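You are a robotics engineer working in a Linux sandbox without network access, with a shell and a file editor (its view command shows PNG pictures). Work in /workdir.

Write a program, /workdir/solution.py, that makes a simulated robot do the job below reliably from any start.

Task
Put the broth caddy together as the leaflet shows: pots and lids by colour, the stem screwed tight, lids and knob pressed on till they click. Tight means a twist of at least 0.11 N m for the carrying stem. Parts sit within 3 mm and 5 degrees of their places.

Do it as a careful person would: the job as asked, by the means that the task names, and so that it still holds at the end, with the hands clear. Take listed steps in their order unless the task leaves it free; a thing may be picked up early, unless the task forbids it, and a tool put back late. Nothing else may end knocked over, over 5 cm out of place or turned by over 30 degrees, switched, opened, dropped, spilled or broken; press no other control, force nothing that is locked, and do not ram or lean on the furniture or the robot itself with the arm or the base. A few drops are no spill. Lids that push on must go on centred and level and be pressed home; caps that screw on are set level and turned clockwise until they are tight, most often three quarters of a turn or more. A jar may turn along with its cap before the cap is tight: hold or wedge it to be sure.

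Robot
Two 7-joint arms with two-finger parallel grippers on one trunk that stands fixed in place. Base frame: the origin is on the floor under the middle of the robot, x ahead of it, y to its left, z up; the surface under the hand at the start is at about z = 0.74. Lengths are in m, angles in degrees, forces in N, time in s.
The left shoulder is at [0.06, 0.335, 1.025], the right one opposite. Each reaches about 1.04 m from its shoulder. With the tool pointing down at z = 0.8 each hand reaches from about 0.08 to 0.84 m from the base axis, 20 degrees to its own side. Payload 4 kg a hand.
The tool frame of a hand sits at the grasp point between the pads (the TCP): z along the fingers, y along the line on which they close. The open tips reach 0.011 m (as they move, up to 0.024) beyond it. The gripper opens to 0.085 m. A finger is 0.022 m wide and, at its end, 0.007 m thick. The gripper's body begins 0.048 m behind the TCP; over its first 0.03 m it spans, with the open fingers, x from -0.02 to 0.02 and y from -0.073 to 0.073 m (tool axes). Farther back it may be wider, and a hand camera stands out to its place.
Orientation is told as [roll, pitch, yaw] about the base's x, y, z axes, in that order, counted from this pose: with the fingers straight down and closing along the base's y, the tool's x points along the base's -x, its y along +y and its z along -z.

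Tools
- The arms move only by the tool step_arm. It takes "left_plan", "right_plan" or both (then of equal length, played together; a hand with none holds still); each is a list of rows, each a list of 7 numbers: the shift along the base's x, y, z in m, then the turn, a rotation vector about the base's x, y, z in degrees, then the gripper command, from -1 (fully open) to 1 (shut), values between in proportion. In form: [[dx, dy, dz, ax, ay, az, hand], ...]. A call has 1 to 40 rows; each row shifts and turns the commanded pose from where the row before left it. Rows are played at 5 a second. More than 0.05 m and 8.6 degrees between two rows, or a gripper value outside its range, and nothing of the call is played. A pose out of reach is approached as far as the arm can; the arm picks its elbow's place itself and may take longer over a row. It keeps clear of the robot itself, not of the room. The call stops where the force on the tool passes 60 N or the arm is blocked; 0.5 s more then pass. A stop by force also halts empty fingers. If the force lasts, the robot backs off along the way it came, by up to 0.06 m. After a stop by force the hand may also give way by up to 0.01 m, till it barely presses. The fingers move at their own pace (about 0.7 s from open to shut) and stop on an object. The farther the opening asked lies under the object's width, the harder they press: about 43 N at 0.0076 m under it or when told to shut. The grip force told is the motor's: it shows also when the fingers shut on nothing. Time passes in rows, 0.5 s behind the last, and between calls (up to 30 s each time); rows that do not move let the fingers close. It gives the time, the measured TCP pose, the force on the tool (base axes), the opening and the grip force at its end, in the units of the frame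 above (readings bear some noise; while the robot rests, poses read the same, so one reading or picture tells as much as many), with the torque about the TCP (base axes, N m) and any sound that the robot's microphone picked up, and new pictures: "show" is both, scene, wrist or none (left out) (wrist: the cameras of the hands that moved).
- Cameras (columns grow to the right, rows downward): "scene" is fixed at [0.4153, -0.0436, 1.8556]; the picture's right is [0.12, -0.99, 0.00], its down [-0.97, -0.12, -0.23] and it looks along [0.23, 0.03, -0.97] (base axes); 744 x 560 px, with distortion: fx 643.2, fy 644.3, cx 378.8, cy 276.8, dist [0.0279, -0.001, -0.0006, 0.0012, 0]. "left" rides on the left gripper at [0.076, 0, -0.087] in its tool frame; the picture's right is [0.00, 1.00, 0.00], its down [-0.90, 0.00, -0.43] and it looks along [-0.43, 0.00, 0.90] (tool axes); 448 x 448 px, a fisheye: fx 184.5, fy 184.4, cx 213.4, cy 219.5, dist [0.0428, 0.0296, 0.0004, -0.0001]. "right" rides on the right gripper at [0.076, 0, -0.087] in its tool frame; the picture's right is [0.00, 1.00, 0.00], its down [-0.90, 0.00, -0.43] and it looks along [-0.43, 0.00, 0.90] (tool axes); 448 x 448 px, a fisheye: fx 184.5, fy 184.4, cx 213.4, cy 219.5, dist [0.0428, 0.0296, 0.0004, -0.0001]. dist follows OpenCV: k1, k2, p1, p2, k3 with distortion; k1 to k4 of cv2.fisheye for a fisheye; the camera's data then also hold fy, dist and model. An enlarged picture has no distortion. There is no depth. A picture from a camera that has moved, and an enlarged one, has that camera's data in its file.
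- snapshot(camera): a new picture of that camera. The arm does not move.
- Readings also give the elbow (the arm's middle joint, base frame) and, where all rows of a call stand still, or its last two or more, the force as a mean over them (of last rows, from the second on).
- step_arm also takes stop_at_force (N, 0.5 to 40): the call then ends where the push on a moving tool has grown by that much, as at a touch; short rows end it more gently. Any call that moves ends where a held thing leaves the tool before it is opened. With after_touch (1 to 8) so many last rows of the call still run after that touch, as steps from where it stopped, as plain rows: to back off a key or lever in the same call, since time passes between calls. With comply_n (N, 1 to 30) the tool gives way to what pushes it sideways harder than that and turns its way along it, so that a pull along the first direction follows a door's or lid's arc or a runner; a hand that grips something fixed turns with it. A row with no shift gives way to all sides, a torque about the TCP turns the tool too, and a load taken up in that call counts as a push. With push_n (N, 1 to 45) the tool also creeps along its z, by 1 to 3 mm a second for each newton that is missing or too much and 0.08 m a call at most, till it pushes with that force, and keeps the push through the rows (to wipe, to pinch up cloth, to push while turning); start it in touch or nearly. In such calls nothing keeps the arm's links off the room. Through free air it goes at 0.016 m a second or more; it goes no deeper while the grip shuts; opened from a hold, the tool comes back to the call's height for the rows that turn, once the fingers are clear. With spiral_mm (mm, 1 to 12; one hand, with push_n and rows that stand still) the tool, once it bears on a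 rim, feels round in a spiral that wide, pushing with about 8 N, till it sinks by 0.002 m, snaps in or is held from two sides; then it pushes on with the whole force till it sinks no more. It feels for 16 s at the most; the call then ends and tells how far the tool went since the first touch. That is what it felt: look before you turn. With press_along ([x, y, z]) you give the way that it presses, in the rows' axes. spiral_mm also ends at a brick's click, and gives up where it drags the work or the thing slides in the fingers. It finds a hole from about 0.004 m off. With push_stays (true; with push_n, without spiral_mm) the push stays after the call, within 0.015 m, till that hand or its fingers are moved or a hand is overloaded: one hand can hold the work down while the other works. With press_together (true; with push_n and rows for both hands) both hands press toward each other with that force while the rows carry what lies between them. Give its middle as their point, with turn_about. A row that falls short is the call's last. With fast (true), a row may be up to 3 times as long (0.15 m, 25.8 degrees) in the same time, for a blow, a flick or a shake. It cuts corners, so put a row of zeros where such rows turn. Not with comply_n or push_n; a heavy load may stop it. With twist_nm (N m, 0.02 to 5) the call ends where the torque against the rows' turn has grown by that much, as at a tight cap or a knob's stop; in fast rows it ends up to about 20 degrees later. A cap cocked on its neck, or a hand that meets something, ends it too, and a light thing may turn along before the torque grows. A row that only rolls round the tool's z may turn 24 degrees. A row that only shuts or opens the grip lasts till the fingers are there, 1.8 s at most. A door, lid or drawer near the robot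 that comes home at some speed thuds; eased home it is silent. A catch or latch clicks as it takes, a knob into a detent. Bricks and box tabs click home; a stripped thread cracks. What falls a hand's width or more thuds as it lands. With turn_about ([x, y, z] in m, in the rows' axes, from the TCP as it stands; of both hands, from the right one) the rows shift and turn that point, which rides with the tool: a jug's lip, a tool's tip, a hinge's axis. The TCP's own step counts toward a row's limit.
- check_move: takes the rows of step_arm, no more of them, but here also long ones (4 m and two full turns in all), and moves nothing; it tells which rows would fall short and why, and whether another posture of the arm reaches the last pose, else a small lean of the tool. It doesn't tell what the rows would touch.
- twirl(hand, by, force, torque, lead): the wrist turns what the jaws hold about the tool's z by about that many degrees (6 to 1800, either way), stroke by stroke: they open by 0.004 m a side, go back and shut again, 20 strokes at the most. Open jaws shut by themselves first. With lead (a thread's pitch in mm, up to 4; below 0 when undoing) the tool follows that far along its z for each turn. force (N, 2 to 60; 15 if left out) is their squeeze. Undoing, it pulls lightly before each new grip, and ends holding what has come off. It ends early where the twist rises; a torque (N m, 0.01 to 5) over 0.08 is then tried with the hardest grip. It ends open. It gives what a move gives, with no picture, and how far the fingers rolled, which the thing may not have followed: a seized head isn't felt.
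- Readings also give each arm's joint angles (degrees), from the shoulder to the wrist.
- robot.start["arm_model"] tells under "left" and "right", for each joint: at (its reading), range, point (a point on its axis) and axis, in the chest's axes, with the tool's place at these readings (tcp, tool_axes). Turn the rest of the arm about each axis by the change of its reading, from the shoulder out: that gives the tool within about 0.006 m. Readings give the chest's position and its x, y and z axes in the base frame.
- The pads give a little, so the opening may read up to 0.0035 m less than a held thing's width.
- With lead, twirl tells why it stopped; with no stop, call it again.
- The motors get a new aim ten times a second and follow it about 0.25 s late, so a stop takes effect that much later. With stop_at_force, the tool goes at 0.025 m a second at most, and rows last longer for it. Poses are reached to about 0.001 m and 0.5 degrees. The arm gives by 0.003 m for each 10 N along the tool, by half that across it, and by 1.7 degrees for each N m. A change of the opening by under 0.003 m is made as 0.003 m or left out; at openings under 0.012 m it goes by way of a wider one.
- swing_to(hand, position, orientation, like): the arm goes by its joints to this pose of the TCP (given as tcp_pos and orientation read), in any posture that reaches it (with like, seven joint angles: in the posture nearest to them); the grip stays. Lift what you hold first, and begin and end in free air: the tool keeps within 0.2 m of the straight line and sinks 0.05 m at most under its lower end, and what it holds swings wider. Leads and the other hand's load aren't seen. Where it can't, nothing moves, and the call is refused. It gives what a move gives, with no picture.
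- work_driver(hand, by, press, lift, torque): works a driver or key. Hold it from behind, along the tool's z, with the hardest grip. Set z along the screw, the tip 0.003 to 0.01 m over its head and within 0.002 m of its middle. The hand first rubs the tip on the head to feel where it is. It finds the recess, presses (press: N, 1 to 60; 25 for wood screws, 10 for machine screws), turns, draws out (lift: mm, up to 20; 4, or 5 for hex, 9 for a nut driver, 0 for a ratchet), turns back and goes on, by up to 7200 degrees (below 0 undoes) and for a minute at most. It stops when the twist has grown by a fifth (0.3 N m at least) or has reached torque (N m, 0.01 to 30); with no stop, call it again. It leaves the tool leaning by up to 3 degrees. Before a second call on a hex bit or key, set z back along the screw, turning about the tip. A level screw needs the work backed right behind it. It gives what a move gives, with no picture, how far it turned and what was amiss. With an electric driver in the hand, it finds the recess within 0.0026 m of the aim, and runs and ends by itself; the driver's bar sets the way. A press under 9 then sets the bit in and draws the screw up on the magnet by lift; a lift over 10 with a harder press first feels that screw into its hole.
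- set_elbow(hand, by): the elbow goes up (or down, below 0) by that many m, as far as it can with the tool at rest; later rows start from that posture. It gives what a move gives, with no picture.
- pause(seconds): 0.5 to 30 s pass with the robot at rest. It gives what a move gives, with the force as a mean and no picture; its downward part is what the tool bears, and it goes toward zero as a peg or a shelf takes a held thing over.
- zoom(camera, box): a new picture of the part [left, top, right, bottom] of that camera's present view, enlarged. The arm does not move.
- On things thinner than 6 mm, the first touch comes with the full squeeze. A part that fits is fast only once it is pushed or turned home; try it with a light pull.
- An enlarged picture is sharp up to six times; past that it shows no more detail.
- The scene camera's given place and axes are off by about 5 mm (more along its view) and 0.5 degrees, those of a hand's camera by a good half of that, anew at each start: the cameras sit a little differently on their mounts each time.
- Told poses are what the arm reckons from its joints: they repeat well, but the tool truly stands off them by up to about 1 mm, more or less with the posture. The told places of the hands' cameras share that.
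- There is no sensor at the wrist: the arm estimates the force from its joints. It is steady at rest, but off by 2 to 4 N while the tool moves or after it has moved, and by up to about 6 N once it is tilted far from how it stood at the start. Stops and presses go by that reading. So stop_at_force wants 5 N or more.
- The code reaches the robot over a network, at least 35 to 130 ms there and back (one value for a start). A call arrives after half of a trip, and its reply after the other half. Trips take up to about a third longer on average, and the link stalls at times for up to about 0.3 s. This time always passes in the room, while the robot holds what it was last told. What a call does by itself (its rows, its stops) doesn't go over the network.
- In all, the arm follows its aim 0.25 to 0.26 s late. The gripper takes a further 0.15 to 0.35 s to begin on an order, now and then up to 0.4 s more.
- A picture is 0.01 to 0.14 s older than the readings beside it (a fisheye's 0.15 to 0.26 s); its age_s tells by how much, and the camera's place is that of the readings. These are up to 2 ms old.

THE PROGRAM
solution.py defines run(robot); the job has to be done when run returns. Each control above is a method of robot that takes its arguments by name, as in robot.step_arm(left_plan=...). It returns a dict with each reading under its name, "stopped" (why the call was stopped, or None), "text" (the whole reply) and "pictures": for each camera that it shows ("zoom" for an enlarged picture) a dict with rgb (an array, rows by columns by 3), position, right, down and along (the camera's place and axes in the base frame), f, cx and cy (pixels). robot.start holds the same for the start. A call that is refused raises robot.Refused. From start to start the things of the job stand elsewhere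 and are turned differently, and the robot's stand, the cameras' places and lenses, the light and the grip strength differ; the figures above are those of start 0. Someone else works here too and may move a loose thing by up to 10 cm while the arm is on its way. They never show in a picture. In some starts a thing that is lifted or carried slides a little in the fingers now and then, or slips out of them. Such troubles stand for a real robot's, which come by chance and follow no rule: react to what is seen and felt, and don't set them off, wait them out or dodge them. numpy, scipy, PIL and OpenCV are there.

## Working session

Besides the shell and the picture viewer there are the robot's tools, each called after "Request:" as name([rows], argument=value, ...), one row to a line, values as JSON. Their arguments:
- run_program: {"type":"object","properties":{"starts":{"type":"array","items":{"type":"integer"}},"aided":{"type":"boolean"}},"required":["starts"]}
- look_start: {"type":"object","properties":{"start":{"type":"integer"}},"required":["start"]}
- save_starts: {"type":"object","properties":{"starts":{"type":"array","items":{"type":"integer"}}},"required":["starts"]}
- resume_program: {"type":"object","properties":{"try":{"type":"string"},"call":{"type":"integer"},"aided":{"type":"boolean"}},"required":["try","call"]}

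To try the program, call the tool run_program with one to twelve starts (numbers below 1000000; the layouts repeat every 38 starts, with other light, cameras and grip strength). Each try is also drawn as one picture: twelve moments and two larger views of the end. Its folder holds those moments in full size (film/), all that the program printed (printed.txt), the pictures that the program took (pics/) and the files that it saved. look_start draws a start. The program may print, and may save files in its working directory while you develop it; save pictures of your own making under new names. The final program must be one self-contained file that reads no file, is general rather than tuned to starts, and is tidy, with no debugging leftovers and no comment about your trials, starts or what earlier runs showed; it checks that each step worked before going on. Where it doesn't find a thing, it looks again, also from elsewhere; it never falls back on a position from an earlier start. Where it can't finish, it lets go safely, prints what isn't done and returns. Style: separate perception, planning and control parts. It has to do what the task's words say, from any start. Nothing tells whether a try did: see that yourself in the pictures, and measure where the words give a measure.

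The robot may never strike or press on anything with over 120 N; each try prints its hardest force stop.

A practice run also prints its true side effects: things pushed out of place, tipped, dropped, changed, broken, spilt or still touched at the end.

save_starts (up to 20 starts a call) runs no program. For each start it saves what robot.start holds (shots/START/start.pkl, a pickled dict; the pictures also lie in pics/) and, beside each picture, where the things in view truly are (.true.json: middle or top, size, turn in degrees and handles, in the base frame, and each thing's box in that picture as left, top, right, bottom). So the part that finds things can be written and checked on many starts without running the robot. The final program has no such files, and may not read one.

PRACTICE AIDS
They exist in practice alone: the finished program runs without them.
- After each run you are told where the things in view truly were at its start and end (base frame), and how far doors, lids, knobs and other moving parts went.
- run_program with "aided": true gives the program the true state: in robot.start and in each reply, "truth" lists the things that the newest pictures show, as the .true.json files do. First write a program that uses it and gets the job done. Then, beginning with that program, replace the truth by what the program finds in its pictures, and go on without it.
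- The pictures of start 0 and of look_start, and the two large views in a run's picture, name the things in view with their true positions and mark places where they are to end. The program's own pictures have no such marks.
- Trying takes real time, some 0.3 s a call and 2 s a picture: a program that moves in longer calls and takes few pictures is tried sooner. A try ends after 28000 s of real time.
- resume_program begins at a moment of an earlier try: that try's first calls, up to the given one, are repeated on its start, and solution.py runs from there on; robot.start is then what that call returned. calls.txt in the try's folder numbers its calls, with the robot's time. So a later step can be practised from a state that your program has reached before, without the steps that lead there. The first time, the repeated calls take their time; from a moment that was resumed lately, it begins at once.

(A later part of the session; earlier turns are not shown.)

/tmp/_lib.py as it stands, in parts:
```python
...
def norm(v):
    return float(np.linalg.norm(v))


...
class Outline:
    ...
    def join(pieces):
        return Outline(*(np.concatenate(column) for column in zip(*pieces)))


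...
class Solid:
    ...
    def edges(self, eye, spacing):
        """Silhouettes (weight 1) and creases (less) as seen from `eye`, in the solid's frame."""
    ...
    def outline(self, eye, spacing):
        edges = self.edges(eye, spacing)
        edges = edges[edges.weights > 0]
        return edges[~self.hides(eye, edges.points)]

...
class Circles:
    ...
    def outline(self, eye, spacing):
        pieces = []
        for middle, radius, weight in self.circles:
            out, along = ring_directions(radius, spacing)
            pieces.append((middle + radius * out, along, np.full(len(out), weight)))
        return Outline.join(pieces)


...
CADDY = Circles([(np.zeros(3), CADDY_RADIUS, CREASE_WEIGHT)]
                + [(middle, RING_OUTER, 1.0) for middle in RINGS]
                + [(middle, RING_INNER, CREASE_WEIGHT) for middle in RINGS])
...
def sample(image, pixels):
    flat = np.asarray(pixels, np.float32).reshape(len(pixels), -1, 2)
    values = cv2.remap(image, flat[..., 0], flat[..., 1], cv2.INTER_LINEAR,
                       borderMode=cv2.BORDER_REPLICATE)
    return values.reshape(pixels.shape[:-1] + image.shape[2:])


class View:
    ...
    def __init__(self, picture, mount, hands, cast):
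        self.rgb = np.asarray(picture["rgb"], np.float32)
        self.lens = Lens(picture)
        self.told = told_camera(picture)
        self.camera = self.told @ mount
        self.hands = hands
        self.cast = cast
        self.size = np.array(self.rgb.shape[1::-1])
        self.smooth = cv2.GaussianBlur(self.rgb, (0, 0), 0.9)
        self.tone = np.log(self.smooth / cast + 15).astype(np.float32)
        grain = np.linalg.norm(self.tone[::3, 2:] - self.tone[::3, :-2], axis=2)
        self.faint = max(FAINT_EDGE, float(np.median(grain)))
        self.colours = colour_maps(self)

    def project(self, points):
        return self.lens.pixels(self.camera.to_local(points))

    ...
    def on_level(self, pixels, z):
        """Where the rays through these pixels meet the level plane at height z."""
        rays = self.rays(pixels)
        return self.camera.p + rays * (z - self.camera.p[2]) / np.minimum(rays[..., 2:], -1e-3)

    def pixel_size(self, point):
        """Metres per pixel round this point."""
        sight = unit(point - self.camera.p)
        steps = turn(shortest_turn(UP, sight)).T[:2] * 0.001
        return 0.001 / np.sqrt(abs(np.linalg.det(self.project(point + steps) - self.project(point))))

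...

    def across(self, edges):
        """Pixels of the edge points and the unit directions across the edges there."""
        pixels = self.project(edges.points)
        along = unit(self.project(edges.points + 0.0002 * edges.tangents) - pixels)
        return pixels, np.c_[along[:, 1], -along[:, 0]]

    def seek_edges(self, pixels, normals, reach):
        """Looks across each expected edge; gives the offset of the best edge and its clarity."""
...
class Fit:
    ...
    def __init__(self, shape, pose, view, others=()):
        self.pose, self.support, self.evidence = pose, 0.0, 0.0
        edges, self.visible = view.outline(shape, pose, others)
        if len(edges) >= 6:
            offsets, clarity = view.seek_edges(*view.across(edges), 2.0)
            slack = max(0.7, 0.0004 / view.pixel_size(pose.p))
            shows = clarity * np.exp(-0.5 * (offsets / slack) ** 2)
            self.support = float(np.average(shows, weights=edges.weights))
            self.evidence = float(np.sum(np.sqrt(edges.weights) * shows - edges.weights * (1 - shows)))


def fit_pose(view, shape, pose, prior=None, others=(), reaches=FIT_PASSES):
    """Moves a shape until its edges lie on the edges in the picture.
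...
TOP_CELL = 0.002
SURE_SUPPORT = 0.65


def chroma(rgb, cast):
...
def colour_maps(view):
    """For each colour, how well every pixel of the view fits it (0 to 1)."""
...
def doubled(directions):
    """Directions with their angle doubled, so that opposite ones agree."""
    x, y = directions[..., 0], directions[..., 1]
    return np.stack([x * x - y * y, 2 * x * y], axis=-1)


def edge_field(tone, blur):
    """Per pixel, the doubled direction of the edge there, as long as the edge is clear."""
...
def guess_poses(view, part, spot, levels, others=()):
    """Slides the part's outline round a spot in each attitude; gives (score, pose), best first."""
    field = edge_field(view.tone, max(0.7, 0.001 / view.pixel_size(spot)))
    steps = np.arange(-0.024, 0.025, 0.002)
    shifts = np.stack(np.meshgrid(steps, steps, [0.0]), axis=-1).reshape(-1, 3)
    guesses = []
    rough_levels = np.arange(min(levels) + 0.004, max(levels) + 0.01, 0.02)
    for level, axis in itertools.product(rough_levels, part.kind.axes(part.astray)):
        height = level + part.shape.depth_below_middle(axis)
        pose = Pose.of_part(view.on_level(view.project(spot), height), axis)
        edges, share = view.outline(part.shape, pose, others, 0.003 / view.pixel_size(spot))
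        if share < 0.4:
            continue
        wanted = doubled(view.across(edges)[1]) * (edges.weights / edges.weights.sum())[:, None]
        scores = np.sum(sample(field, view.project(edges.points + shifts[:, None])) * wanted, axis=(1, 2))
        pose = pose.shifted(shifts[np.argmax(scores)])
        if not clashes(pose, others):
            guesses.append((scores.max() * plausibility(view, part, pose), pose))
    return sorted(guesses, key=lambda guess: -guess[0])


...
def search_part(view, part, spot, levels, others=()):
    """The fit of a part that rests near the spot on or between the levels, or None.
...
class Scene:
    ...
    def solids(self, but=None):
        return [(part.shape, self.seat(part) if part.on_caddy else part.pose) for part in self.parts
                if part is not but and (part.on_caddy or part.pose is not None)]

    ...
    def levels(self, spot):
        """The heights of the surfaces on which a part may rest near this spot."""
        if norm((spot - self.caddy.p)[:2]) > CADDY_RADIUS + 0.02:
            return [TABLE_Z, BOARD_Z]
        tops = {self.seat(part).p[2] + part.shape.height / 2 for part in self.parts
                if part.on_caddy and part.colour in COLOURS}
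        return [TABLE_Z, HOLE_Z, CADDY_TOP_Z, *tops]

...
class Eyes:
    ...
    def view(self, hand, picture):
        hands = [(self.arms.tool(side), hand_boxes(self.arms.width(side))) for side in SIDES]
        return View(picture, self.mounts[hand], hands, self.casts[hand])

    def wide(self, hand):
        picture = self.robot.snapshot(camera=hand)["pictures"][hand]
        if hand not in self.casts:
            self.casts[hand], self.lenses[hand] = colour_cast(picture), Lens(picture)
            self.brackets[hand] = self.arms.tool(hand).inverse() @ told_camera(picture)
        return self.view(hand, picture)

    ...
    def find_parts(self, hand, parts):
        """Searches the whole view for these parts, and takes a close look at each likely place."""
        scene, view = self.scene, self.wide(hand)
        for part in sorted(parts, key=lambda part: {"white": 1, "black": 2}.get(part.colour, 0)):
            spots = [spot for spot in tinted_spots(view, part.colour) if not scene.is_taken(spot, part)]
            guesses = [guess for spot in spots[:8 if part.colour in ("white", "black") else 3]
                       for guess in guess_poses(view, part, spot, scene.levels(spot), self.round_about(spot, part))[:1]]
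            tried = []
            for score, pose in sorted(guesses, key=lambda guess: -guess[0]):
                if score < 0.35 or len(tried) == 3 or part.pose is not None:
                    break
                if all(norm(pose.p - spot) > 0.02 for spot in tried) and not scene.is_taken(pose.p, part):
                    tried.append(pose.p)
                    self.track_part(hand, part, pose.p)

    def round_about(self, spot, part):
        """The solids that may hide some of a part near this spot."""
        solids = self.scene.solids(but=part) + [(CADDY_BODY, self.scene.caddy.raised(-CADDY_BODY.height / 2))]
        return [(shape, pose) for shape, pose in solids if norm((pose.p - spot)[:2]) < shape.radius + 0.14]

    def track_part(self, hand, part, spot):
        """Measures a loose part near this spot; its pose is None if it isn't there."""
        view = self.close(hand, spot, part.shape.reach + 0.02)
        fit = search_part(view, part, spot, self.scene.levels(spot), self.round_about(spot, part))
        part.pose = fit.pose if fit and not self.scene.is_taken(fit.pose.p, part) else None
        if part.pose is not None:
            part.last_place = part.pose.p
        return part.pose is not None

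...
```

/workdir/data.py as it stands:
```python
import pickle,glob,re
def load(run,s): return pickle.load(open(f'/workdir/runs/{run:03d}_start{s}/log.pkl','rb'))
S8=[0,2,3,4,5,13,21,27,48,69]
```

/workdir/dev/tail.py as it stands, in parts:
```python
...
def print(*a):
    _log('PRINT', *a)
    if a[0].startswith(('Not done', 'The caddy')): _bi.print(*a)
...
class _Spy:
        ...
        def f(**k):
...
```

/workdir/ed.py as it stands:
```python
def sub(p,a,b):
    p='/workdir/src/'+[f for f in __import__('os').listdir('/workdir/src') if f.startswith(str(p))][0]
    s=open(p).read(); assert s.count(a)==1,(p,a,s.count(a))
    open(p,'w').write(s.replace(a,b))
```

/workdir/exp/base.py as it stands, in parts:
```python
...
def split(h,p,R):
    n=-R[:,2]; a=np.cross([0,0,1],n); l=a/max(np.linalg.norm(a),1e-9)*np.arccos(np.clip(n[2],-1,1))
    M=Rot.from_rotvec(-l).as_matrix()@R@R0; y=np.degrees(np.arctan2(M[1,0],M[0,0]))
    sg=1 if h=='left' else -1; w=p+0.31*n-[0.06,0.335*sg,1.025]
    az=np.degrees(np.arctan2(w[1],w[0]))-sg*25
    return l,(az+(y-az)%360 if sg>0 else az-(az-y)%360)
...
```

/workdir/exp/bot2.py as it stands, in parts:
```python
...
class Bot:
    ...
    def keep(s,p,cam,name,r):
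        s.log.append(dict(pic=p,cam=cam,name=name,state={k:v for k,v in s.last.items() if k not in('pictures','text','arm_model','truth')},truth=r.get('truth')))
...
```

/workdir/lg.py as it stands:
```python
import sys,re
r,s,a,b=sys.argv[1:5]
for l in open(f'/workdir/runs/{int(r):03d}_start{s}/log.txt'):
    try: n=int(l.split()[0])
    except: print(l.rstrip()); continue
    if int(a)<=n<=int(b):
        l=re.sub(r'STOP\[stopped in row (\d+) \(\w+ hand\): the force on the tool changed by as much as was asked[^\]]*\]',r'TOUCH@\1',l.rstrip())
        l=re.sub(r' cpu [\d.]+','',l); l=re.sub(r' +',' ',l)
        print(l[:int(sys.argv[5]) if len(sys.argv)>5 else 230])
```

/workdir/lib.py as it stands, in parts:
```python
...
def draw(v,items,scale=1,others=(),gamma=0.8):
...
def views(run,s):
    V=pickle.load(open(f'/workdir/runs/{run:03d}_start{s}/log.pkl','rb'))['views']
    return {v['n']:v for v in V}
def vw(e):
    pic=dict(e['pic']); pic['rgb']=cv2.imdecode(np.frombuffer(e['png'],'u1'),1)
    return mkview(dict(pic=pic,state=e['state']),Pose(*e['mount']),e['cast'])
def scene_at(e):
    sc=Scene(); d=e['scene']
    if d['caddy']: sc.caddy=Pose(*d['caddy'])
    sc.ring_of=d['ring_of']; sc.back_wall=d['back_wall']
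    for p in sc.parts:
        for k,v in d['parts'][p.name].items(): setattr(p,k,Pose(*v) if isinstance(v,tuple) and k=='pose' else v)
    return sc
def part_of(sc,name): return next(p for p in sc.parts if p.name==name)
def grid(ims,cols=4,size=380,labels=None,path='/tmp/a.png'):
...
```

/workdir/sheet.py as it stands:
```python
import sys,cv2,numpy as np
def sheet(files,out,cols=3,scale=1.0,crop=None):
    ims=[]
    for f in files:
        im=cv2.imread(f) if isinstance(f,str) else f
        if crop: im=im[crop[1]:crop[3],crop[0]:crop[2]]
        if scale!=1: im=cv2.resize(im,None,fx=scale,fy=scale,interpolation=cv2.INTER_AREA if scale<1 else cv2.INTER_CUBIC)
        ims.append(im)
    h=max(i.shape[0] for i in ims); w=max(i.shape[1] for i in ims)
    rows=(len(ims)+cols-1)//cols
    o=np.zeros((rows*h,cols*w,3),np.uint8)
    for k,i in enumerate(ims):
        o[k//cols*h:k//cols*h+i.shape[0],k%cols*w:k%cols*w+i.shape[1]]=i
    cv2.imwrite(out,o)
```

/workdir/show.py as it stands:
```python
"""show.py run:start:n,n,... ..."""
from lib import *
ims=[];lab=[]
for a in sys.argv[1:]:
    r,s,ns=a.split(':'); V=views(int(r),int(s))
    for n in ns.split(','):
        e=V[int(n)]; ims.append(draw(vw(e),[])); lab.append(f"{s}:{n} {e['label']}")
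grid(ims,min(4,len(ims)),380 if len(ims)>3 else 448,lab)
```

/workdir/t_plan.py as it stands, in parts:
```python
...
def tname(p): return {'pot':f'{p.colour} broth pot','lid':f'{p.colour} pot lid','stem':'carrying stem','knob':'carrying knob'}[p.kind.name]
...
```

```bash
cd /workdir && python lg.py 13 20 411 700 190 | grep -v "\.step_" | grep -i "green lid\|blue lid" | grep -v "find_parts\|find_again\|> approach" | head -120
```

```text
 411 968.9 DROP blue lid 12 of 18
 412 975.1 PRINT blue lid: it slipped out of the fingers
 412 975.1 ==== advance blue lid
 415 977.6 < track_part blue lid [ 0.6145 -0.0172 0.8239] tilt 21.7@-58 ERR [-46.5 97.8 31.9] truetilt 74 yaw -154.0 sup 0.76 vis 1.00
 417 977.6 < track_part blue lid [ 0.6135 -0.0152 0.8244] tilt 2.5@3 ERR [-47.5 99.8 32.4] truetilt 74 yaw -154.0 sup 0.78 vis 1.00
 418 977.6 < transfer blue lid right held [0. 0. 0.029] slant 0 pick [ 0.6148 -0.0151 0.8534] lean 3 yaw -90 place [ 0.6083 -0.005 0.8368] lean 0 yaw -143 goal None cost 1.5
 420 998.6 < track_part blue lid [0.6133 0.0001 0.8085] tilt 35.1@19 ERR [-47.7 115.1 16.5] truetilt 74 yaw -154.0 sup 0.66 vis 0.99
 420 998.6 < transfer blue lid right held [-0.0051 0. 0.0277] slant 30 pick [0.6204 0.0027 0.8356] lean 5 yaw -162 place [0.3772 0.074 0.7783] lean 30 yaw -40 goal 0 cost 5.2
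 422 1007.9 < track_part blue lid None TRUE [0.661, -0.115, 0.792] sup 0.62 vis 1.00
 422 1007.9 PRINT blue lid: it is no longer where it was
 422 1007.9 ==== advance blue lid
 426 1021.0 < track_part blue lid [ 0.6065 -0.0208 0.8275] tilt 19.8@-121 ERR [-54.5 94.2 35.5] truetilt 74 yaw -154.0 sup 0.71 vis 1.00
 428 1021.0 < track_part blue lid [ 0.6067 -0.0208 0.8271] tilt 19.8@-119 ERR [-54.3 94.2 35.1] truetilt 74 yaw -154.0 sup 0.71 vis 1.00
 428 1021.0 < transfer blue lid right held [0.0013 0. 0.029 ] slant 8 pick [ 0.6024 -0.0271 0.8551] lean 13 yaw -100 place [ 0.6107 -0.0051 0.8366] lean 8 yaw 177 goal None cost 2.2
 431 1049.1 < track_part blue lid [ 0.6099 -0.0059 0.7965] tilt 10.6@39 ERR [-51.1 109.1 4.5] truetilt 74 yaw -154.0 sup 0.76 vis 1.00
 431 1049.1 < transfer blue lid left held [0. 0. 0.0135] slant 0 pick [ 0.6118 -0.0043 0.8098] lean 11 yaw 111 place [ 0.37 -0.08 0.7653] lean 0 yaw 110 goal 0 cost 5.8
 434 1063.4 < track_part blue lid [ 0.6185 -0.0192 0.8195] tilt 25.9@-90 ERR [-42.5 95.8 27.5] truetilt 74 yaw -154.0 sup 0.66 vis 1.00
 434 1063.4 < transfer blue lid right held [0. 0. 0.029] slant 0 pick [ 0.6186 -0.0319 0.8456] lean 26 yaw -110 place [ 0.6083 -0.005 0.8368] lean 0 yaw -143 goal None cost 2.2
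 437 1076.6 < track_part blue lid [ 0.6069 -0.0033 0.7939] tilt 5.7@95 ERR [-54.1 111.7 1.9] truetilt 74 yaw -154.0 sup 0.80 vis 0.83
 437 1076.6 < transfer blue lid left held [0. 0. 0.0115] slant 0 pick [ 0.6068 -0.0022 0.8054] lean 6 yaw 80 place [ 0.37 -0.08 0.7633] lean 0 yaw 110 goal 0 cost 5.5
 440 1090.8 < track_part blue lid None TRUE [0.661, -0.115, 0.792] sup 0.56 vis 1.00
 440 1090.8 PRINT blue lid: it is no longer where it was
 440 1090.8 ==== advance green lid
 440 1090.8 < transfer green lid right held [0. 0. 0.029] slant 0 pick [ 0.6189 -0.2781 0.7888] lean 0 yaw -90 place [ 0.6485 -0.0727 0.8368] lean 0 yaw -143 goal None cost 1.0
 443 1102.9 < track_part green lid [ 0.618 -0.2787 0.7586] tilt 0.0@-76 ERR [-1. -1.7 -1.4] truetilt 0 yaw -70.0 sup 0.93 vis 1.00
 443 1102.9 < transfer green lid right held [0. 0. 0.029] slant 0 pick [ 0.618 -0.2787 0.7876] lean 0 yaw -95 place [ 0.6485 -0.0727 0.8368] lean 0 yaw -143 goal None cost 1.1
 447 1110.5 DROP green lid 8 of 14 tilted
 448 1117.2 PRINT green lid: it slipped out of the fingers
 448 1117.2 ==== advance green lid
 451 1120.2 < track_part green lid [ 0.6462 -0.0735 0.8176] tilt 172.4@-152 ERR [-123.8 55.5 62.6] truetilt 140 yaw 45.0 sup 0.80 vis 1.00
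 453 1120.2 < track_part green lid [ 0.6463 -0.0734 0.8172] tilt 172.5@-150 ERR [-123.7 55.6 62.2] truetilt 140 yaw 45.0 sup 0.82 vis 1.00
 454 1120.2 < transfer green lid right held [-0.0037 0. 0.0179] slant 120 pick [ 0.6477 -0.0863 0.8302] lean 56 yaw -94 place [0.373 0.0787 0.773 ] lean 20 yaw -64 goal 139 cost 29.2
 456 1140.6 < track_part green lid [ 0.648 -0.0639 0.792 ] tilt 4.2@76 ERR [-122. 65.1 37. ] truetilt 140 yaw 45.0 sup 0.68 vis 0.68
 456 1140.6 < transfer green lid right held [-0.0051 0. 0.0277] slant 30 pick [ 0.6392 -0.0637 0.8188] lean 29 yaw -169 place [ 0.648 -0.0821 0.8343] lean 30 yaw -93 goal None cost 15.2
 458 1150.7 < track_part green lid [ 0.6445 -0.0701 0.8053] tilt 166.5@148 ERR [-125.5 58.9 50.3] truetilt 140 yaw 45.0 sup 0.72 vis 1.00
 458 1150.7 < transfer green lid left held [-0.0039 0. 0.0194] slant 112 pick [ 0.6466 -0.0552 0.8182] lean 61 yaw 98 place [ 0.3744 -0.0763 0.774 ] lean 28 yaw 64 goal 139 cost 33.1
 461 1165.0 < track_part green lid None TRUE [0.77, -0.129, 0.755] sup 0.36 vis 1.00
 461 1165.0 PRINT green lid: it is no longer where it was
 461 1165.0 ==== advance green lid
 465 1177.8 < track_part green lid [ 0.6476 -0.0563 0.8261] tilt 19.0@111 ERR [-122.4 72.7 71.1] truetilt 140 yaw 45.0 sup 0.70 vis 1.00
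 467 1177.8 < track_part green lid [ 0.6473 -0.0563 0.8268] tilt 19.1@118 ERR [-122.7 72.7 71.8] truetilt 140 yaw 45.0 sup 0.70 vis 1.00
 468 1177.8 < transfer green lid right held [0. 0. 0.029] slant 0 pick [ 0.6429 -0.0479 0.8543] lean 19 yaw -90 place [ 0.6485 -0.0727 0.8368] lean 0 yaw -143 goal None cost 1.4
 470 1196.3 < track_part green lid [ 0.6517 -0.084 0.7921] tilt 3.4@-33 ERR [-118.3 45. 37.1] truetilt 140 yaw 45.0 sup 0.71 vis 0.68
 470 1196.3 < transfer green lid right held [0. 0. 0.029] slant 0 pick [ 0.6532 -0.0849 0.8211] lean 3 yaw -165 place [ 0.6485 -0.0727 0.8368] lean 0 yaw -143 goal None cost 7.5
 472 1204.9 < track_part green lid None TRUE [0.77, -0.129, 0.755] sup 0.29 vis 0.77
 472 1204.9 PRINT green lid: it is no longer where it was
 556 1350.7 ==== advance blue lid
 560 1357.8 < track_part blue lid [ 0.6067 -0.0209 0.8292] tilt 21.1@-131 ERR [-53.3 92.1 37.2] truetilt 69 yaw 159.0 sup 0.67 vis 1.00
 562 1357.8 < track_part blue lid [ 0.6092 -0.0212 0.8281] tilt 22.4@-67 ERR [-50.8 91.8 36.1] truetilt 69 yaw 159.0 sup 0.68 vis 1.00
 562 1357.8 < transfer blue lid right held [0. 0. 0.029] slant 0 pick [ 0.6136 -0.0313 0.8549] lean 22 yaw -99 place [ 0.6102 -0.0043 0.8368] lean 0 yaw -143 goal None cost 1.9
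 565 1391.2 < track_part blue lid [ 0.6193 -0.0072 0.8202] tilt 2.2@-147 ERR [-40.7 105.8 28.2] truetilt 69 yaw 159.0 sup 0.78 vis 1.00
 565 1391.2 < transfer blue lid right held [0. 0. 0.029] slant 0 pick [ 0.6183 -0.0078 0.8492] lean 2 yaw -100 place [ 0.6102 -0.0043 0.8368] lean 0 yaw -143 goal None cost 1.8
 567 1400.5 < track_part blue lid [0.614 0.0084 0.8148] tilt 0.0@-14 ERR [-46. 121.4 22.8] truetilt 69 yaw 159.0 sup 0.66 vis 1.00
 567 1400.5 < transfer blue lid left held [0. 0. 0.029] slant 0 pick [0.614 0.0084 0.8438] lean 0 yaw 91 place [ 0.6102 -0.0043 0.8368] lean 0 yaw 117 goal None cost 1.6
 570 1414.9 < track_part blue lid None TRUE [0.66, -0.113, 0.792] sup 0.72 vis 0.16
 570 1414.9 PRINT blue lid: it is no longer where it was
 570 1414.9 ==== advance blue lid
 573 1423.1 < track_part blue lid [ 0.6099 -0.0175 0.8256] tilt 13.8@-57 ERR [-50.1 95.5 33.6] truetilt 69 yaw 159.0 sup 0.74 vis 1.00
 575 1423.1 < track_part blue lid [ 0.608 -0.0184 0.8272] tilt 19.5@-126 ERR [-52. 94.6 35.2] truetilt 69 yaw 159.0 sup 0.72 vis 1.00
 575 1423.1 < transfer blue lid right held [0.0013 0. 0.029 ] slant 8 pick [ 0.6027 -0.0239 0.8552] lean 13 yaw -104 place [ 0.6127 -0.0045 0.8366] lean 8 yaw 177 goal None cost 2.2
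 578 1456.0 < track_part blue lid [0.6084 0.0006 0.8205] tilt 9.2@-64 ERR [-51.6 113.6 28.5] truetilt 69 yaw 159.0 sup 0.74 vis 1.00
 578 1456.0 < transfer blue lid right held [0. 0. 0.029] slant 0 pick [ 0.6104 -0.0035 0.8491] lean 9 yaw -100 place [ 0.6102 -0.0043 0.8368] lean 0 yaw -143 goal None cost 1.9
 584 1473.0 PRINT blue lid: the fingers did not close on it as planned
 584 1473.0 ==== advance blue lid
 584 1473.0 < transfer blue lid right held [0. 0. 0.029] slant 0 pick [ 0.6104 -0.0035 0.8491] lean 9 yaw -100 place [ 0.6102 -0.0043 0.8368] lean 0 yaw -143 goal None cost 1.7
 585 1473.0 < track_part blue lid [0.6153 0.0078 0.8222] tilt 19.6@106 ERR [-44.7 120.8 30.2] truetilt 69 yaw 159.0 sup 0.75 vis 1.00
 585 1473.0 < transfer blue lid left held [0. 0. 0.029] slant 0 pick [0.6127 0.0172 0.8496] lean 20 yaw 99 place [ 0.6102 -0.0043 0.8368] lean 0 yaw 117 goal None cost 2.1
 588 1487.6 < track_part blue lid [ 0.6084 -0.004 0.8119] tilt 180.0@-70 ERR [-51.6 109. 19.9] truetilt 69 yaw 159.0 sup 0.74 vis 1.00
 588 1487.6 < transfer blue lid left held [-0.0037 0. 0.0179] slant 120 pick [0.6152 0.0079 0.8241] lean 60 yaw 60 place [ 0.373 -0.0787 0.773 ] lean 20 yaw 64 goal 139 cost 30.3
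 590 1497.8 < track_part blue lid None TRUE [0.66, -0.113, 0.792] sup 0.28 vis 1.00
 590 1497.8 PRINT blue lid: it is no longer where it was
 590 1497.8 ==== advance green lid
 594 1512.0 < track_part green lid [ 0.6517 -0.0594 0.8252] tilt 9.0@41 ERR [-118.3 69.6 70.2] truetilt 140 yaw 45.0 sup 0.76 vis 1.00
 596 1512.0 < track_part green lid [ 0.6521 -0.0592 0.8252] tilt 12.5@36 ERR [-117.9 69.8 70.2] truetilt 140 yaw 45.0 sup 0.76 vis 1.00
 596 1512.0 < transfer green lid right held [-0.0013 0. 0.029 ] slant 8 pick [ 0.6555 -0.0573 0.8539] lean 5 yaw -134 place [ 0.6482 -0.0727 0.8366] lean 8 yaw -163 goal None cost 2.1
 598 1536.2 < track_part green lid None TRUE [0.77, -0.129, 0.755] sup 0.35 vis 1.00
 598 1536.2 PRINT green lid: it is no longer where it was
 598 1536.2 ==== advance green lid
 601 1546.0 < track_part green lid [ 0.6502 -0.0524 0.831 ] tilt 25.1@115 ERR [-119.8 76.6 76. ] truetilt 140 yaw 45.0 sup 0.66 vis 1.00
 603 1546.0 < track_part green lid [ 0.6505 -0.0527 0.8297] tilt 24.0@109 ERR [-119.5 76.3 74.7] truetilt 140 yaw 45.0 sup 0.65 vis 1.00
 603 1546.0 < transfer green lid right held [0. 0. 0.029] slant 0 pick [ 0.6467 -0.0415 0.8562] lean 24 yaw -96 place [ 0.6506 -0.072 0.8368] lean 0 yaw -143 goal None cost 1.6
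 605 1569.1 < track_part green lid [ 0.652 -0.0826 0.7931] tilt 81.0@-83 ERR [-118. 46.4 38.1] truetilt 140 yaw 45.0 sup 0.67 vis 0.88
 605 1569.1 < transfer green lid right held [-0.0026 0. 0.0124] slant 38 pick [ 0.6561 -0.0889 0.8033] lean 46 yaw -95 place [0.3679 0.0058 0.769 ] lean 18 yaw -70 goal 20 cost 9.3
 607 1580.0 < track_part green lid [ 0.6451 -0.0654 0.7943] tilt 7.3@124 ERR [-124.9 63.6 39.3] truetilt 140 yaw 45.0 sup 0.65 vis 0.82
 607 1580.0 < transfer green lid right held [0. 0. 0.029] slant 0 pick [ 0.6431 -0.0623 0.8231] lean 7 yaw -147 place [ 0.6506 -0.072 0.8368] lean 0 yaw -143 goal None cost 9.4
 609 1592.3 < track_part green lid None TRUE [0.77, -0.129, 0.755] sup 0.38 vis 1.00
 609 1592.3 PRINT green lid: it is no longer where it was
 609 1592.3 ==== advance green lid
 612 1603.3 < track_part green lid [ 0.6508 -0.0545 0.8282] tilt 19.1@70 ERR [-119.2 74.5 73.2] truetilt 140 yaw 45.0 sup 0.69 vis 1.00
 614 1603.3 < track_part green lid [ 0.6513 -0.0544 0.829 ] tilt 20.1@58 ERR [-118.7 74.6 74. ] truetilt 140 yaw 45.0 sup 0.70 vis 1.00
 614 1603.3 < transfer green lid right held [-0.0027 0. 0.0287] slant 15 pick [ 0.6539 -0.0499 0.8573] lean 5 yaw -124 place [ 0.6457 -0.0726 0.8362] lean 15 yaw -173 goal None cost 2.9
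 616 1625.8 < track_part green lid None TRUE [0.77, -0.129, 0.755] sup 0.33 vis 1.00
 616 1625.8 PRINT green lid: it is no longer where it was
 616 1625.8 ==== advance blue lid
 620 1639.7 < track_part blue lid [ 0.607 -0.0209 0.8289] tilt 19.4@-126 ERR [-53. 92.1 36.9] truetilt 69 yaw 159.0 sup 0.68 vis 1.00
 622 1639.7 < track_part blue lid [ 0.607 -0.0208 0.8284] tilt 19.4@-130 ERR [-53. 92.2 36.4] truetilt 69 yaw 159.0 sup 0.69 vis 1.00
 622 1639.7 < transfer blue lid right held [0.0013 0. 0.029 ] slant 8 pick [ 0.6013 -0.0258 0.8564] lean 13 yaw -101 place [ 0.6127 -0.0045 0.8366] lean 8 yaw 177 goal None cost 2.2
 625 1674.0 < track_part blue lid [0.6063 0.0012 0.8208] tilt 7.1@-89 ERR [-53.7 114.2 28.8] truetilt 69 yaw 159.0 sup 0.73 vis 0.94
 625 1674.0 < transfer blue lid left held [0. 0. 0.029] slant 0 pick [ 0.6064 -0.0024 0.8496] lean 7 yaw 90 place [ 0.6102 -0.0043 0.8368] lean 0 yaw 117 goal None cost 1.7
 628 1688.6 < track_part blue lid None TRUE [0.66, -0.113, 0.792] sup 0.66 vis 0.18
 628 1688.6 PRINT blue lid: it is no longer where it was
 628 1688.6 ==== advance blue lid
 628 1688.6 PRINT GIVEN UP blue lid {'name': 'blue pot lid', 'centre': [0.66, -0.113, 0.792], 'size': [0.052, 0.052, 0.024], 'yaw': 159.0, 'tilt': 69, 'foot_top_z': [0.754, 0.83]}
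 628 1688.6 ==== advance green lid
 632 1703.2 < track_part green lid [ 0.6522 -0.051 0.8313] tilt 24.9@66 ERR [-117.8 78. 76.3] truetilt 140 yaw 45.0 sup 0.65 vis 1.00
 634 1703.2 < track_part green lid None TRUE [0.77, -0.129, 0.755] sup 0.50 vis 1.00
 636 1703.2 < track_part green lid None TRUE [0.77, -0.129, 0.755] sup 0.51 vis 1.00
 637 1703.2 < track_part green lid [ 0.7681 -0.1292 0.757 ] tilt 139.3@164 ERR [-1.9 -0.2 2. ] truetilt 140 yaw 45.0 sup 0.88 vis 1.00
 637 1703.2 < transfer green lid right held [-0.0042 0. 0.0184] slant 97 pick [ 0.7594 -0.1266 0.7735] lean 42 yaw 164 place [0.3759 0.0728 0.7713] lean 42 yaw -65 goal 139 cost 22.8
 639 1744.7 < track_part green lid [ 0.7682 -0.1316 0.7548] tilt 139.5@164 ERR [-1.8 -2.6 -0.2] truetilt 140 yaw 45.0 sup 0.90 vis 1.00
 639 1744.7 < transfer green lid right held [-0.0039 0. 0.0194] slant 112 pick [ 0.7631 -0.1301 0.7738] lean 27 yaw 164 place [0.3744 0.0763 0.774 ] lean 28 yaw -64 goal 139 cost 25.5
 651 1770.3 < track_part green lid [0.3688 0.0804 0.7552] tilt 139.3@-63 ERR [-0.2 -0.6 0.2] truetilt 139 yaw 179.0 sup 0.87 vis 1.00
 651 1770.3 ==== advance green lid
 651 1770.3 PRINT GIVEN UP green lid {'name': 'green pot lid', 'centre': [0.369, 0.081, 0.755], 'size': [0.052, 0.052, 0.024], 'yaw': 179.0, 'tilt': 139, 'foot_top_z': [0.722, 0.787]}
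```

```bash
cd /workdir && cat t_track.py t_plan.py; python show.py 13:20:415,420,451,637 13:24:454,456,368,376
```

```text
"""t_track.py runglob [filter]: re-run search_part on the saved track_part views"""
from lib import *
from t_plan import tname
import collections
from multiprocessing import Pool
cv2.setNumThreads(1)
def hiders(sc,e,but):
    tool=tool_of(e['state'],e['hand'])
    return [(sh,po) for sh,po in sc.solids(but) if norm((po.p-tool.p)[:2])<0.25]
def one(d):
    r=int(d.split('/')[-1][:3]); s=int(d.split('start')[1]); out=[]; seen=collections.Counter()
    V=views(r,s); L=open(d+'/log.txt').read().splitlines(); last={}
    for l in L:
        if '< track_part' not in l: continue
        n=int(l.split()[0]); name=l.split('track_part ')[1]; name=' '.join(name.split()[:1 if name.split()[0] in('stem','knob') else 2])
        seen[name]+=1
        if len(sys.argv)>2 and sys.argv[2] not in name or seen[name]>9: continue
        e=V[n]; sc=scene_at(e); p=part_of(sc,name); t=e['truth'].get(tname(p))
        if not t: continue
        v=vw(e); c=np.array(t['centre'])
        if p.pose is not None and name in last and norm(last[name].p-p.pose.p)<.02: p.pose=last[name]
        spot=p.pose.p if p.pose is not None else v.on_level(v.size/2.,c[2])
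        f=search_part(v,p,spot,(TABLE_Z,BOARD_Z),hiders(sc,e,p))
        if f: last[name]=f.pose
        out.append((name,r,s,n,norm((spot-c)[:2]),f and (f.pose.p-c)*1e3,f and f.pose.tilt-t['tilt'],f and f.support))
    return out
if __name__=='__main__':
    res=sum(Pool(2).map(one,sorted(glob.glob(f'/workdir/runs/{sys.argv[1]}_start*'))),[])
    for k in KINDS:
        x=[a for a in res if a[0].endswith(k)]; ok=[a for a in x if a[5] is not None]
        if not ok: continue
        E=np.array([a[5] for a in ok]); print(k,len(x),'found',len(ok),'rms',E.std(0).round(1),'mean',E.mean(0).round(1))
    for a in res:
        if a[5] is None and a[4]<.03 or a[5] is not None and (norm(a[5])>3.2 or abs(a[6])>5): print(a[:4],'off %.3f'%a[4],a[5] if a[5] is None else (a[5].round(1),round(a[6]),round(a[7],2)))
from lib import *
import json
def layout(s):
    th={}
    for f in glob.glob(f'/workdir/shots/{s}/pics/*.true.json'):
        for t in json.load(open(f))['things']: th[t['name']]=t
    return th
def tname(p): return {'pot':f'{p.colour} broth pot','lid':f'{p.colour} pot lid','stem':'carrying stem','knob':'carrying knob'}[p.kind.name]
def scene_of(s,flip=0):
    th=layout(s); sc=Scene(); c=th['broth caddy']
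    sc.caddy=Pose([*c['centre'][:2],CADDY_TOP_Z],turn_z(c['yaw']+90)); sc.ring_of={k:i for i,k in enumerate(['green','blue','white','red','yellow'])}
    for p in sc.parts:
        t=th.get(tname(p))
        if t is None: continue
        b=th.get('pot board' if t['centre'][1]>0 else 'lid board'); az=0
        if b:
            d=(np.array(t['centre'])-b['centre'])[:2]/[.135,.16]; az=(0 if d[0]>0 else 180) if abs(d[0])>abs(d[1]) else (90 if d[1]>0 else -90)
        if p.shape is STEM: az=t['yaw']-90+180*flip
        p.pose=Pose.of_part(t['centre'],leaning(t['tilt'],az))
    sc.back_wall=sc.cloud()[:,0].max()
    return sc
if __name__=='__main__':
  for s in [int(a) for a in sys.argv[2:]]:
    sc=scene_of(s,int(sys.argv[1])); pl=Planner(sc); out=[]; t0=time.time(); tools={h:parking(h) for h in SIDES}
    pull=pl.caddy_pull(); sc.caddy=sc.caddy.shifted([-pull,0,0])
    if pull: out.append(f'pull {pull:.3f}')
    for p in sc.parts:
        if p.pose is None: out.append(p.name+'?'); p.on_caddy=True; continue
        txt=p.colour[0]+p.kind.name[0]
        for i in range(4):
            try: tr=pl.transfer(p,tools)
            except Setback as e: txt+=' FAIL!!!'; break
            txt+=f" {tr.hand[0].upper()}{tr.grasp.slant:.0f}/{tr.cost:.0f}"+('' if tr.goal is None else f'>{tr.goal.tilt:.0f}')
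            if tr.goal is None: break
            p.pose=tr.goal
        if p.shape is STEM:
            try: b=pl.brace(other(tr.hand),tr.place); txt+=f' br{180-b.tilt:.0f}@{azimuth(b.p-sc.caddy.p):.0f}'
            except Setback: txt+=' NOBRACE!!!'
        p.on_caddy=True; p.pose=None; out.append(txt)
    print(s,'|'.join(out),'%.0fs'%(time.time()-t0),flush=True)
```

View /tmp/a.png

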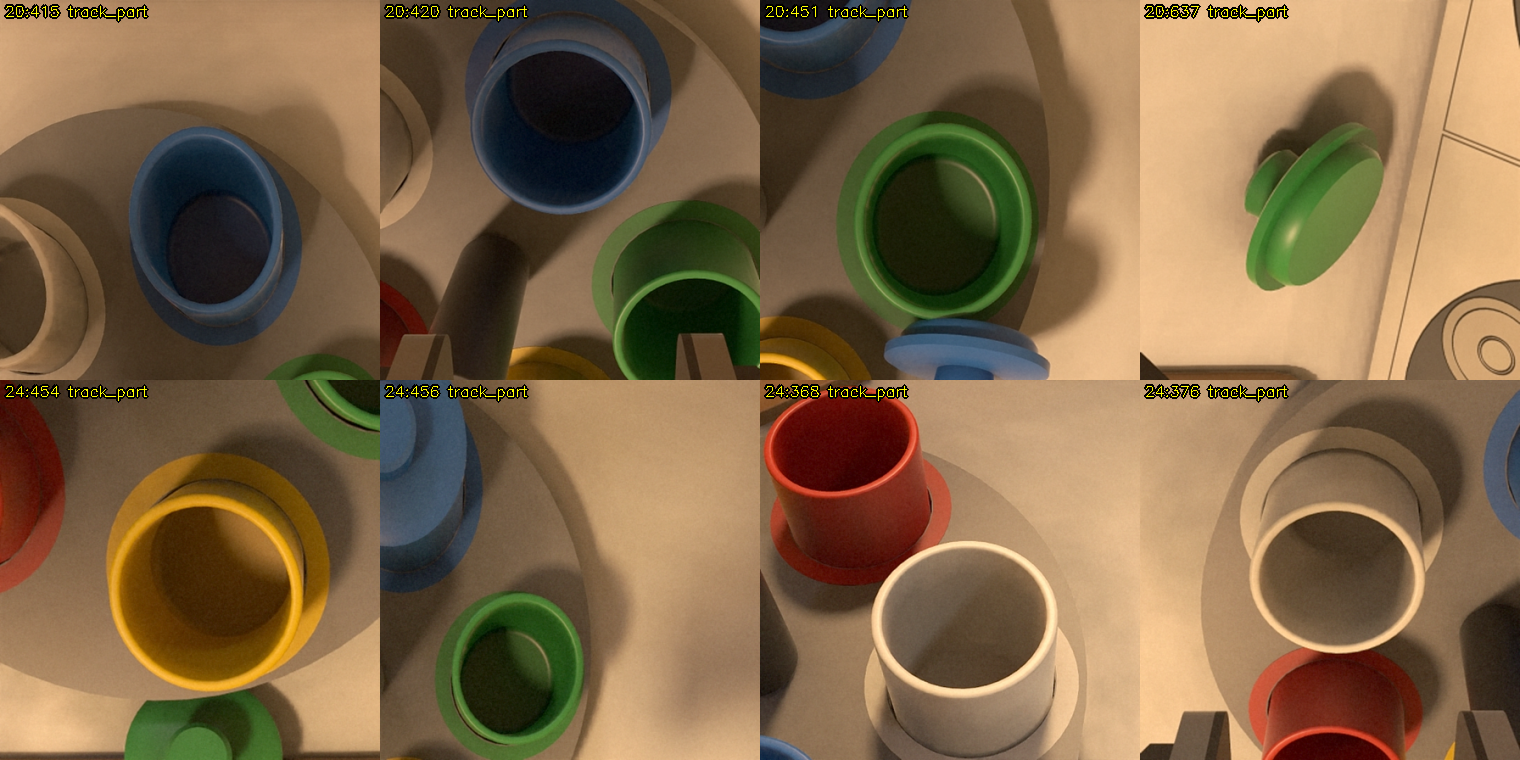

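```bash
cd /workdir && cat ed.py && python - <<'E'
from ed import sub
sub(30,'''        self.colours = colour_maps(self)
''','''        self.colours = colour_maps(self)
        self.unexplained = np.ones(self.rgb.shape[:2], np.float32)
''')
sub(30,'''    def across(self, edges):''','''    def discount(self, solids, caddy):
        """Marks the edges of things that are known, which are no evidence for anything else."""
        width = max(2, round(0.0075 * self.lens.f[0]))
        for shape, pose in [*solids, (CADDY, caddy)]:
            for pixel in self.project(self.outline(shape, pose, solids, width)[0].points):
                cv2.circle(self.unexplained, np.round(pixel).astype(int).tolist(), width, 0, -1)

    def across(self, edges):''')
sub(30,'''        if len(edges) >= 6:
            offsets, clarity = view.seek_edges(*view.across(edges), 2.0)
            slack = max(0.7, 0.0004 / view.pixel_size(pose.p))
            shows = clarity * np.exp(-0.5 * (offsets / slack) ** 2)
            self.support = float(np.average(shows, weights=edges.weights))
            self.evidence = float(np.sum(np.sqrt(edges.weights) * shows - edges.weights * (1 - shows)))
''','''        if len(edges) >= 6:
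            pixels, normals = view.across(edges)
            offsets, clarity = view.seek_edges(pixels, normals, 2.0)
            slack = max(0.7, 0.0004 / view.pixel_size(pose.p))
            shows = clarity * np.exp(-0.5 * (offsets / slack) ** 2)
            weights = edges.weights * sample(view.unexplained, pixels)
            self.support = float(weights @ shows / max(weights.sum(), 0.3 * edges.weights.sum()))
            self.evidence = float(np.sqrt(weights) @ shows - weights @ (1 - shows))
''')
sub(35,'''    field = edge_field(view.tone, max(0.7, 0.001 / view.pixel_size(spot)))
''','''    field = edge_field(view.tone, max(0.7, 0.001 / view.pixel_size(spot)))
    field = np.dstack([field * view.unexplained[..., None], 1 - view.unexplained])
''')
sub(35,'''        wanted = doubled(view.across(edges)[1]) * (edges.weights / edges.weights.sum())[:, None]
''','''        wanted = np.c_[doubled(view.across(edges)[1]), np.full(len(edges), UNDECIDED)]
        wanted *= (edges.weights / edges.weights.sum())[:, None]
''')
sub(35,'''SURE_SUPPORT = 0.65
''','''SURE_SUPPORT = 0.65
UNDECIDED = 0.3  # the score of an edge that may as well belong to something else
''')
sub(40,'''        scene, view = self.scene, self.wide(hand)
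        for part in sorted''','''        scene, view = self.scene, self.wide(hand)
        if any(part.astray for part in parts):
            view.discount(scene.solids(), scene.caddy)
        for part in sorted''')
sub(40,'''        fit = search_part(view, part, spot, self.scene.levels(spot), self.round_about(spot, part))
''','''        others = self.round_about(spot, part)
        if part.astray:
            view.discount(others, self.scene.caddy)
        fit = search_part(view, part, spot, self.scene.levels(spot), others)
''')
E
cat > t_astray.py <<'E'
"""t_astray.py runglob [filter]: re-run track_part on the saved views of astray parts"""
from lib import *
from t_plan import tname
import collections,re
from multiprocessing import Pool
cv2.setNumThreads(1)
class FakeEyes(Eyes):
    def __init__(s,sc,e): s.scene=sc; s.e=e
    def close(s,*a): return vw(s.e)
def one(job):
    r,s,n,name,old=job
    e=VV[r,s][n]; sc=scene_at(e); p=part_of(sc,name); t=e['truth'].get(tname(p))
    v=vw(e); c=np.array(t['centre']); t0=time.process_time()
    spot=p.pose.p if p.pose is not None else v.on_level(v.size/2.,old[2] if old is not None else .77)
    true=norm((spot-c)[:2])<.035
    if p.pose is not None and norm(p.pose.p-c)>.02: p.pose=None
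    import lib; keep={}; sp=search_part
    def spy(*a): keep['f']=f=sp(*a); return f
    lib.search_part=spy
    FakeEyes(sc,e).track_part(e['hand'],p,spot); lib.search_part=sp; f=keep['f']
    return (r,s,n,name,true,t['tilt'],None if old is None else round(norm(old-c)*1e3), None if p.pose is None else (round(norm(p.pose.p-c)*1e3,1),round(p.pose.tilt-t['tilt']),round(f.support,2)),round(time.process_time()-t0,1))
VV={}; jobs=[]
for d in sorted(glob.glob(f'/workdir/runs/{sys.argv[1]}_start*')):
    r=int(d.split('/')[-1][:3]); s=int(d.split('start')[1]); VV[r,s]=V=views(r,s); seen=collections.Counter()
    for l in open(d+'/log.txt'):
        if '< track_part' not in l: continue
        n=int(l.split()[0]); name=l.split('track_part ')[1]; name=' '.join(name.split()[:1 if name.split()[0] in('stem','knob') else 2])
        if len(sys.argv)>2 and sys.argv[2] not in name or not V[n]['scene']['parts'][name].get('astray'): continue
        m=re.search(name+r' \[([^\]]*)\]',l); old=m and np.array(m[1].split(),float)
        seen[name]+=1
        if seen[name]<=10: jobs.append((r,s,n,name,old))
if __name__=='__main__':
    print(len(jobs),flush=True)
    res=Pool(2).map(one,jobs,1); pickle.dump(res,open('/tmp/astray.pkl','wb'))
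    print('true',sum(a[4] for a in res),'found',sum(a[4] and a[7] is not None for a in res),'false',sum(not a[4] for a in res),'cpu',np.mean([a[8] for a in res]))
    for a in res:
        if (a[4] and (a[7] is None or a[7][0]>4.5 or abs(a[7][1])>6 or a[7][2]<.75)) or (not a[4] and a[7] is not None and a[7][0]>4.5): print(a)
E
time timeout 570 python t_astray.py 013 lid
```

```text
def sub(p,a,b):
    p='/workdir/src/'+[f for f in __import__('os').listdir('/workdir/src') if f.startswith(str(p))][0]
    s=open(p).read(); assert s.count(a)==1,(p,a,s.count(a))
    open(p,'w').write(s.replace(a,b))
95
true 44 found 44 false 51 cpu 5.329473684210526
(13, 24, 423, 'green lid', False, 20, 148, (137.9, 0, 0.67), 7.3)
(13, 24, 429, 'green lid', False, 20, 151, (152.6, 1, 0.71), 8.1)
(13, 24, 431, 'green lid', False, 20, 157, (157.5, -15, 0.66), 7.1)
(13, 24, 466, 'green lid', False, 20, 150, (151.8, 2, 0.69), 7.1)
(13, 24, 510, 'green lid', False, 20, 168, (160.4, 7, 0.65), 6.9)
real	4m20.320s
user	8m27.114s
sys	0m2.293s
```

```bash
cd /workdir && cat > t_one.py <<'E'
"""t_one.py run:start:name:n,n,... -> draws the new fit and the discount mask"""
from lib import *
import lib,re
from t_plan import tname
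class FakeEyes(Eyes):
    def __init__(s,sc,e): s.scene=sc; s.e=e
    def close(s,*a): s.v=vw(s.e); return s.v
ims=[];lab=[]
for a in sys.argv[1:]:
    r,s,name,ns=a.split(':'); V=views(int(r),int(s))
    for n in ns.split(','):
        e=V[int(n)]; sc=scene_at(e); p=part_of(sc,name); v=vw(e); t=e['truth'].get(tname(p))
        l=next(l for l in open(f'/workdir/runs/{int(r):03d}_start{s}/log.txt') if l.split()[0]==n and 'track_part' in l)
        m=re.search(name+r' \[([^\]]*)\]',l); z=float(m[1].split()[2]) if m else t['centre'][2]
        spot=p.pose.p if p.pose is not None else v.on_level(v.size/2.,z)
        if p.pose is not None and norm(p.pose.p-t['centre'])>.02: p.pose=None
        ey=FakeEyes(sc,e); ey.track_part(e['hand'],p,spot)
        im=draw(ey.v,[(p.shape,p.pose)] if p.pose is not None else [],others=ey.round_about(spot,p))
        im[ey.v.unexplained<.5]=im[ey.v.unexplained<.5]*.7+np.array([60,0,0])
        ims.append(im); lab.append(f"{s}:{n} {None if p.pose is None else np.round((p.pose.p-t['centre'])*1e3)}")
        print(n,p.pose and (p.pose.p,p.pose.tilt),t['centre'],t['tilt'])
grid(ims,min(4,len(ims)),380,lab)
E
python t_one.py "13:24:green lid:423,429,431,466"
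```

```text
423 (array([ 0.7078, -0.1219,  0.7952]), 20.311409538143458) [0.647, -0.24, 0.758] 20
429 (array([ 0.6983, -0.1078,  0.8146]), 21.034344891097323) [0.647, -0.24, 0.758] 20
431 (array([ 0.701 , -0.104 ,  0.8162]), 4.725340301232136) [0.647, -0.24, 0.758] 20
466 (array([ 0.6917, -0.1148,  0.8314]), 22.00168025228492) [0.647, -0.24, 0.758] 20
```

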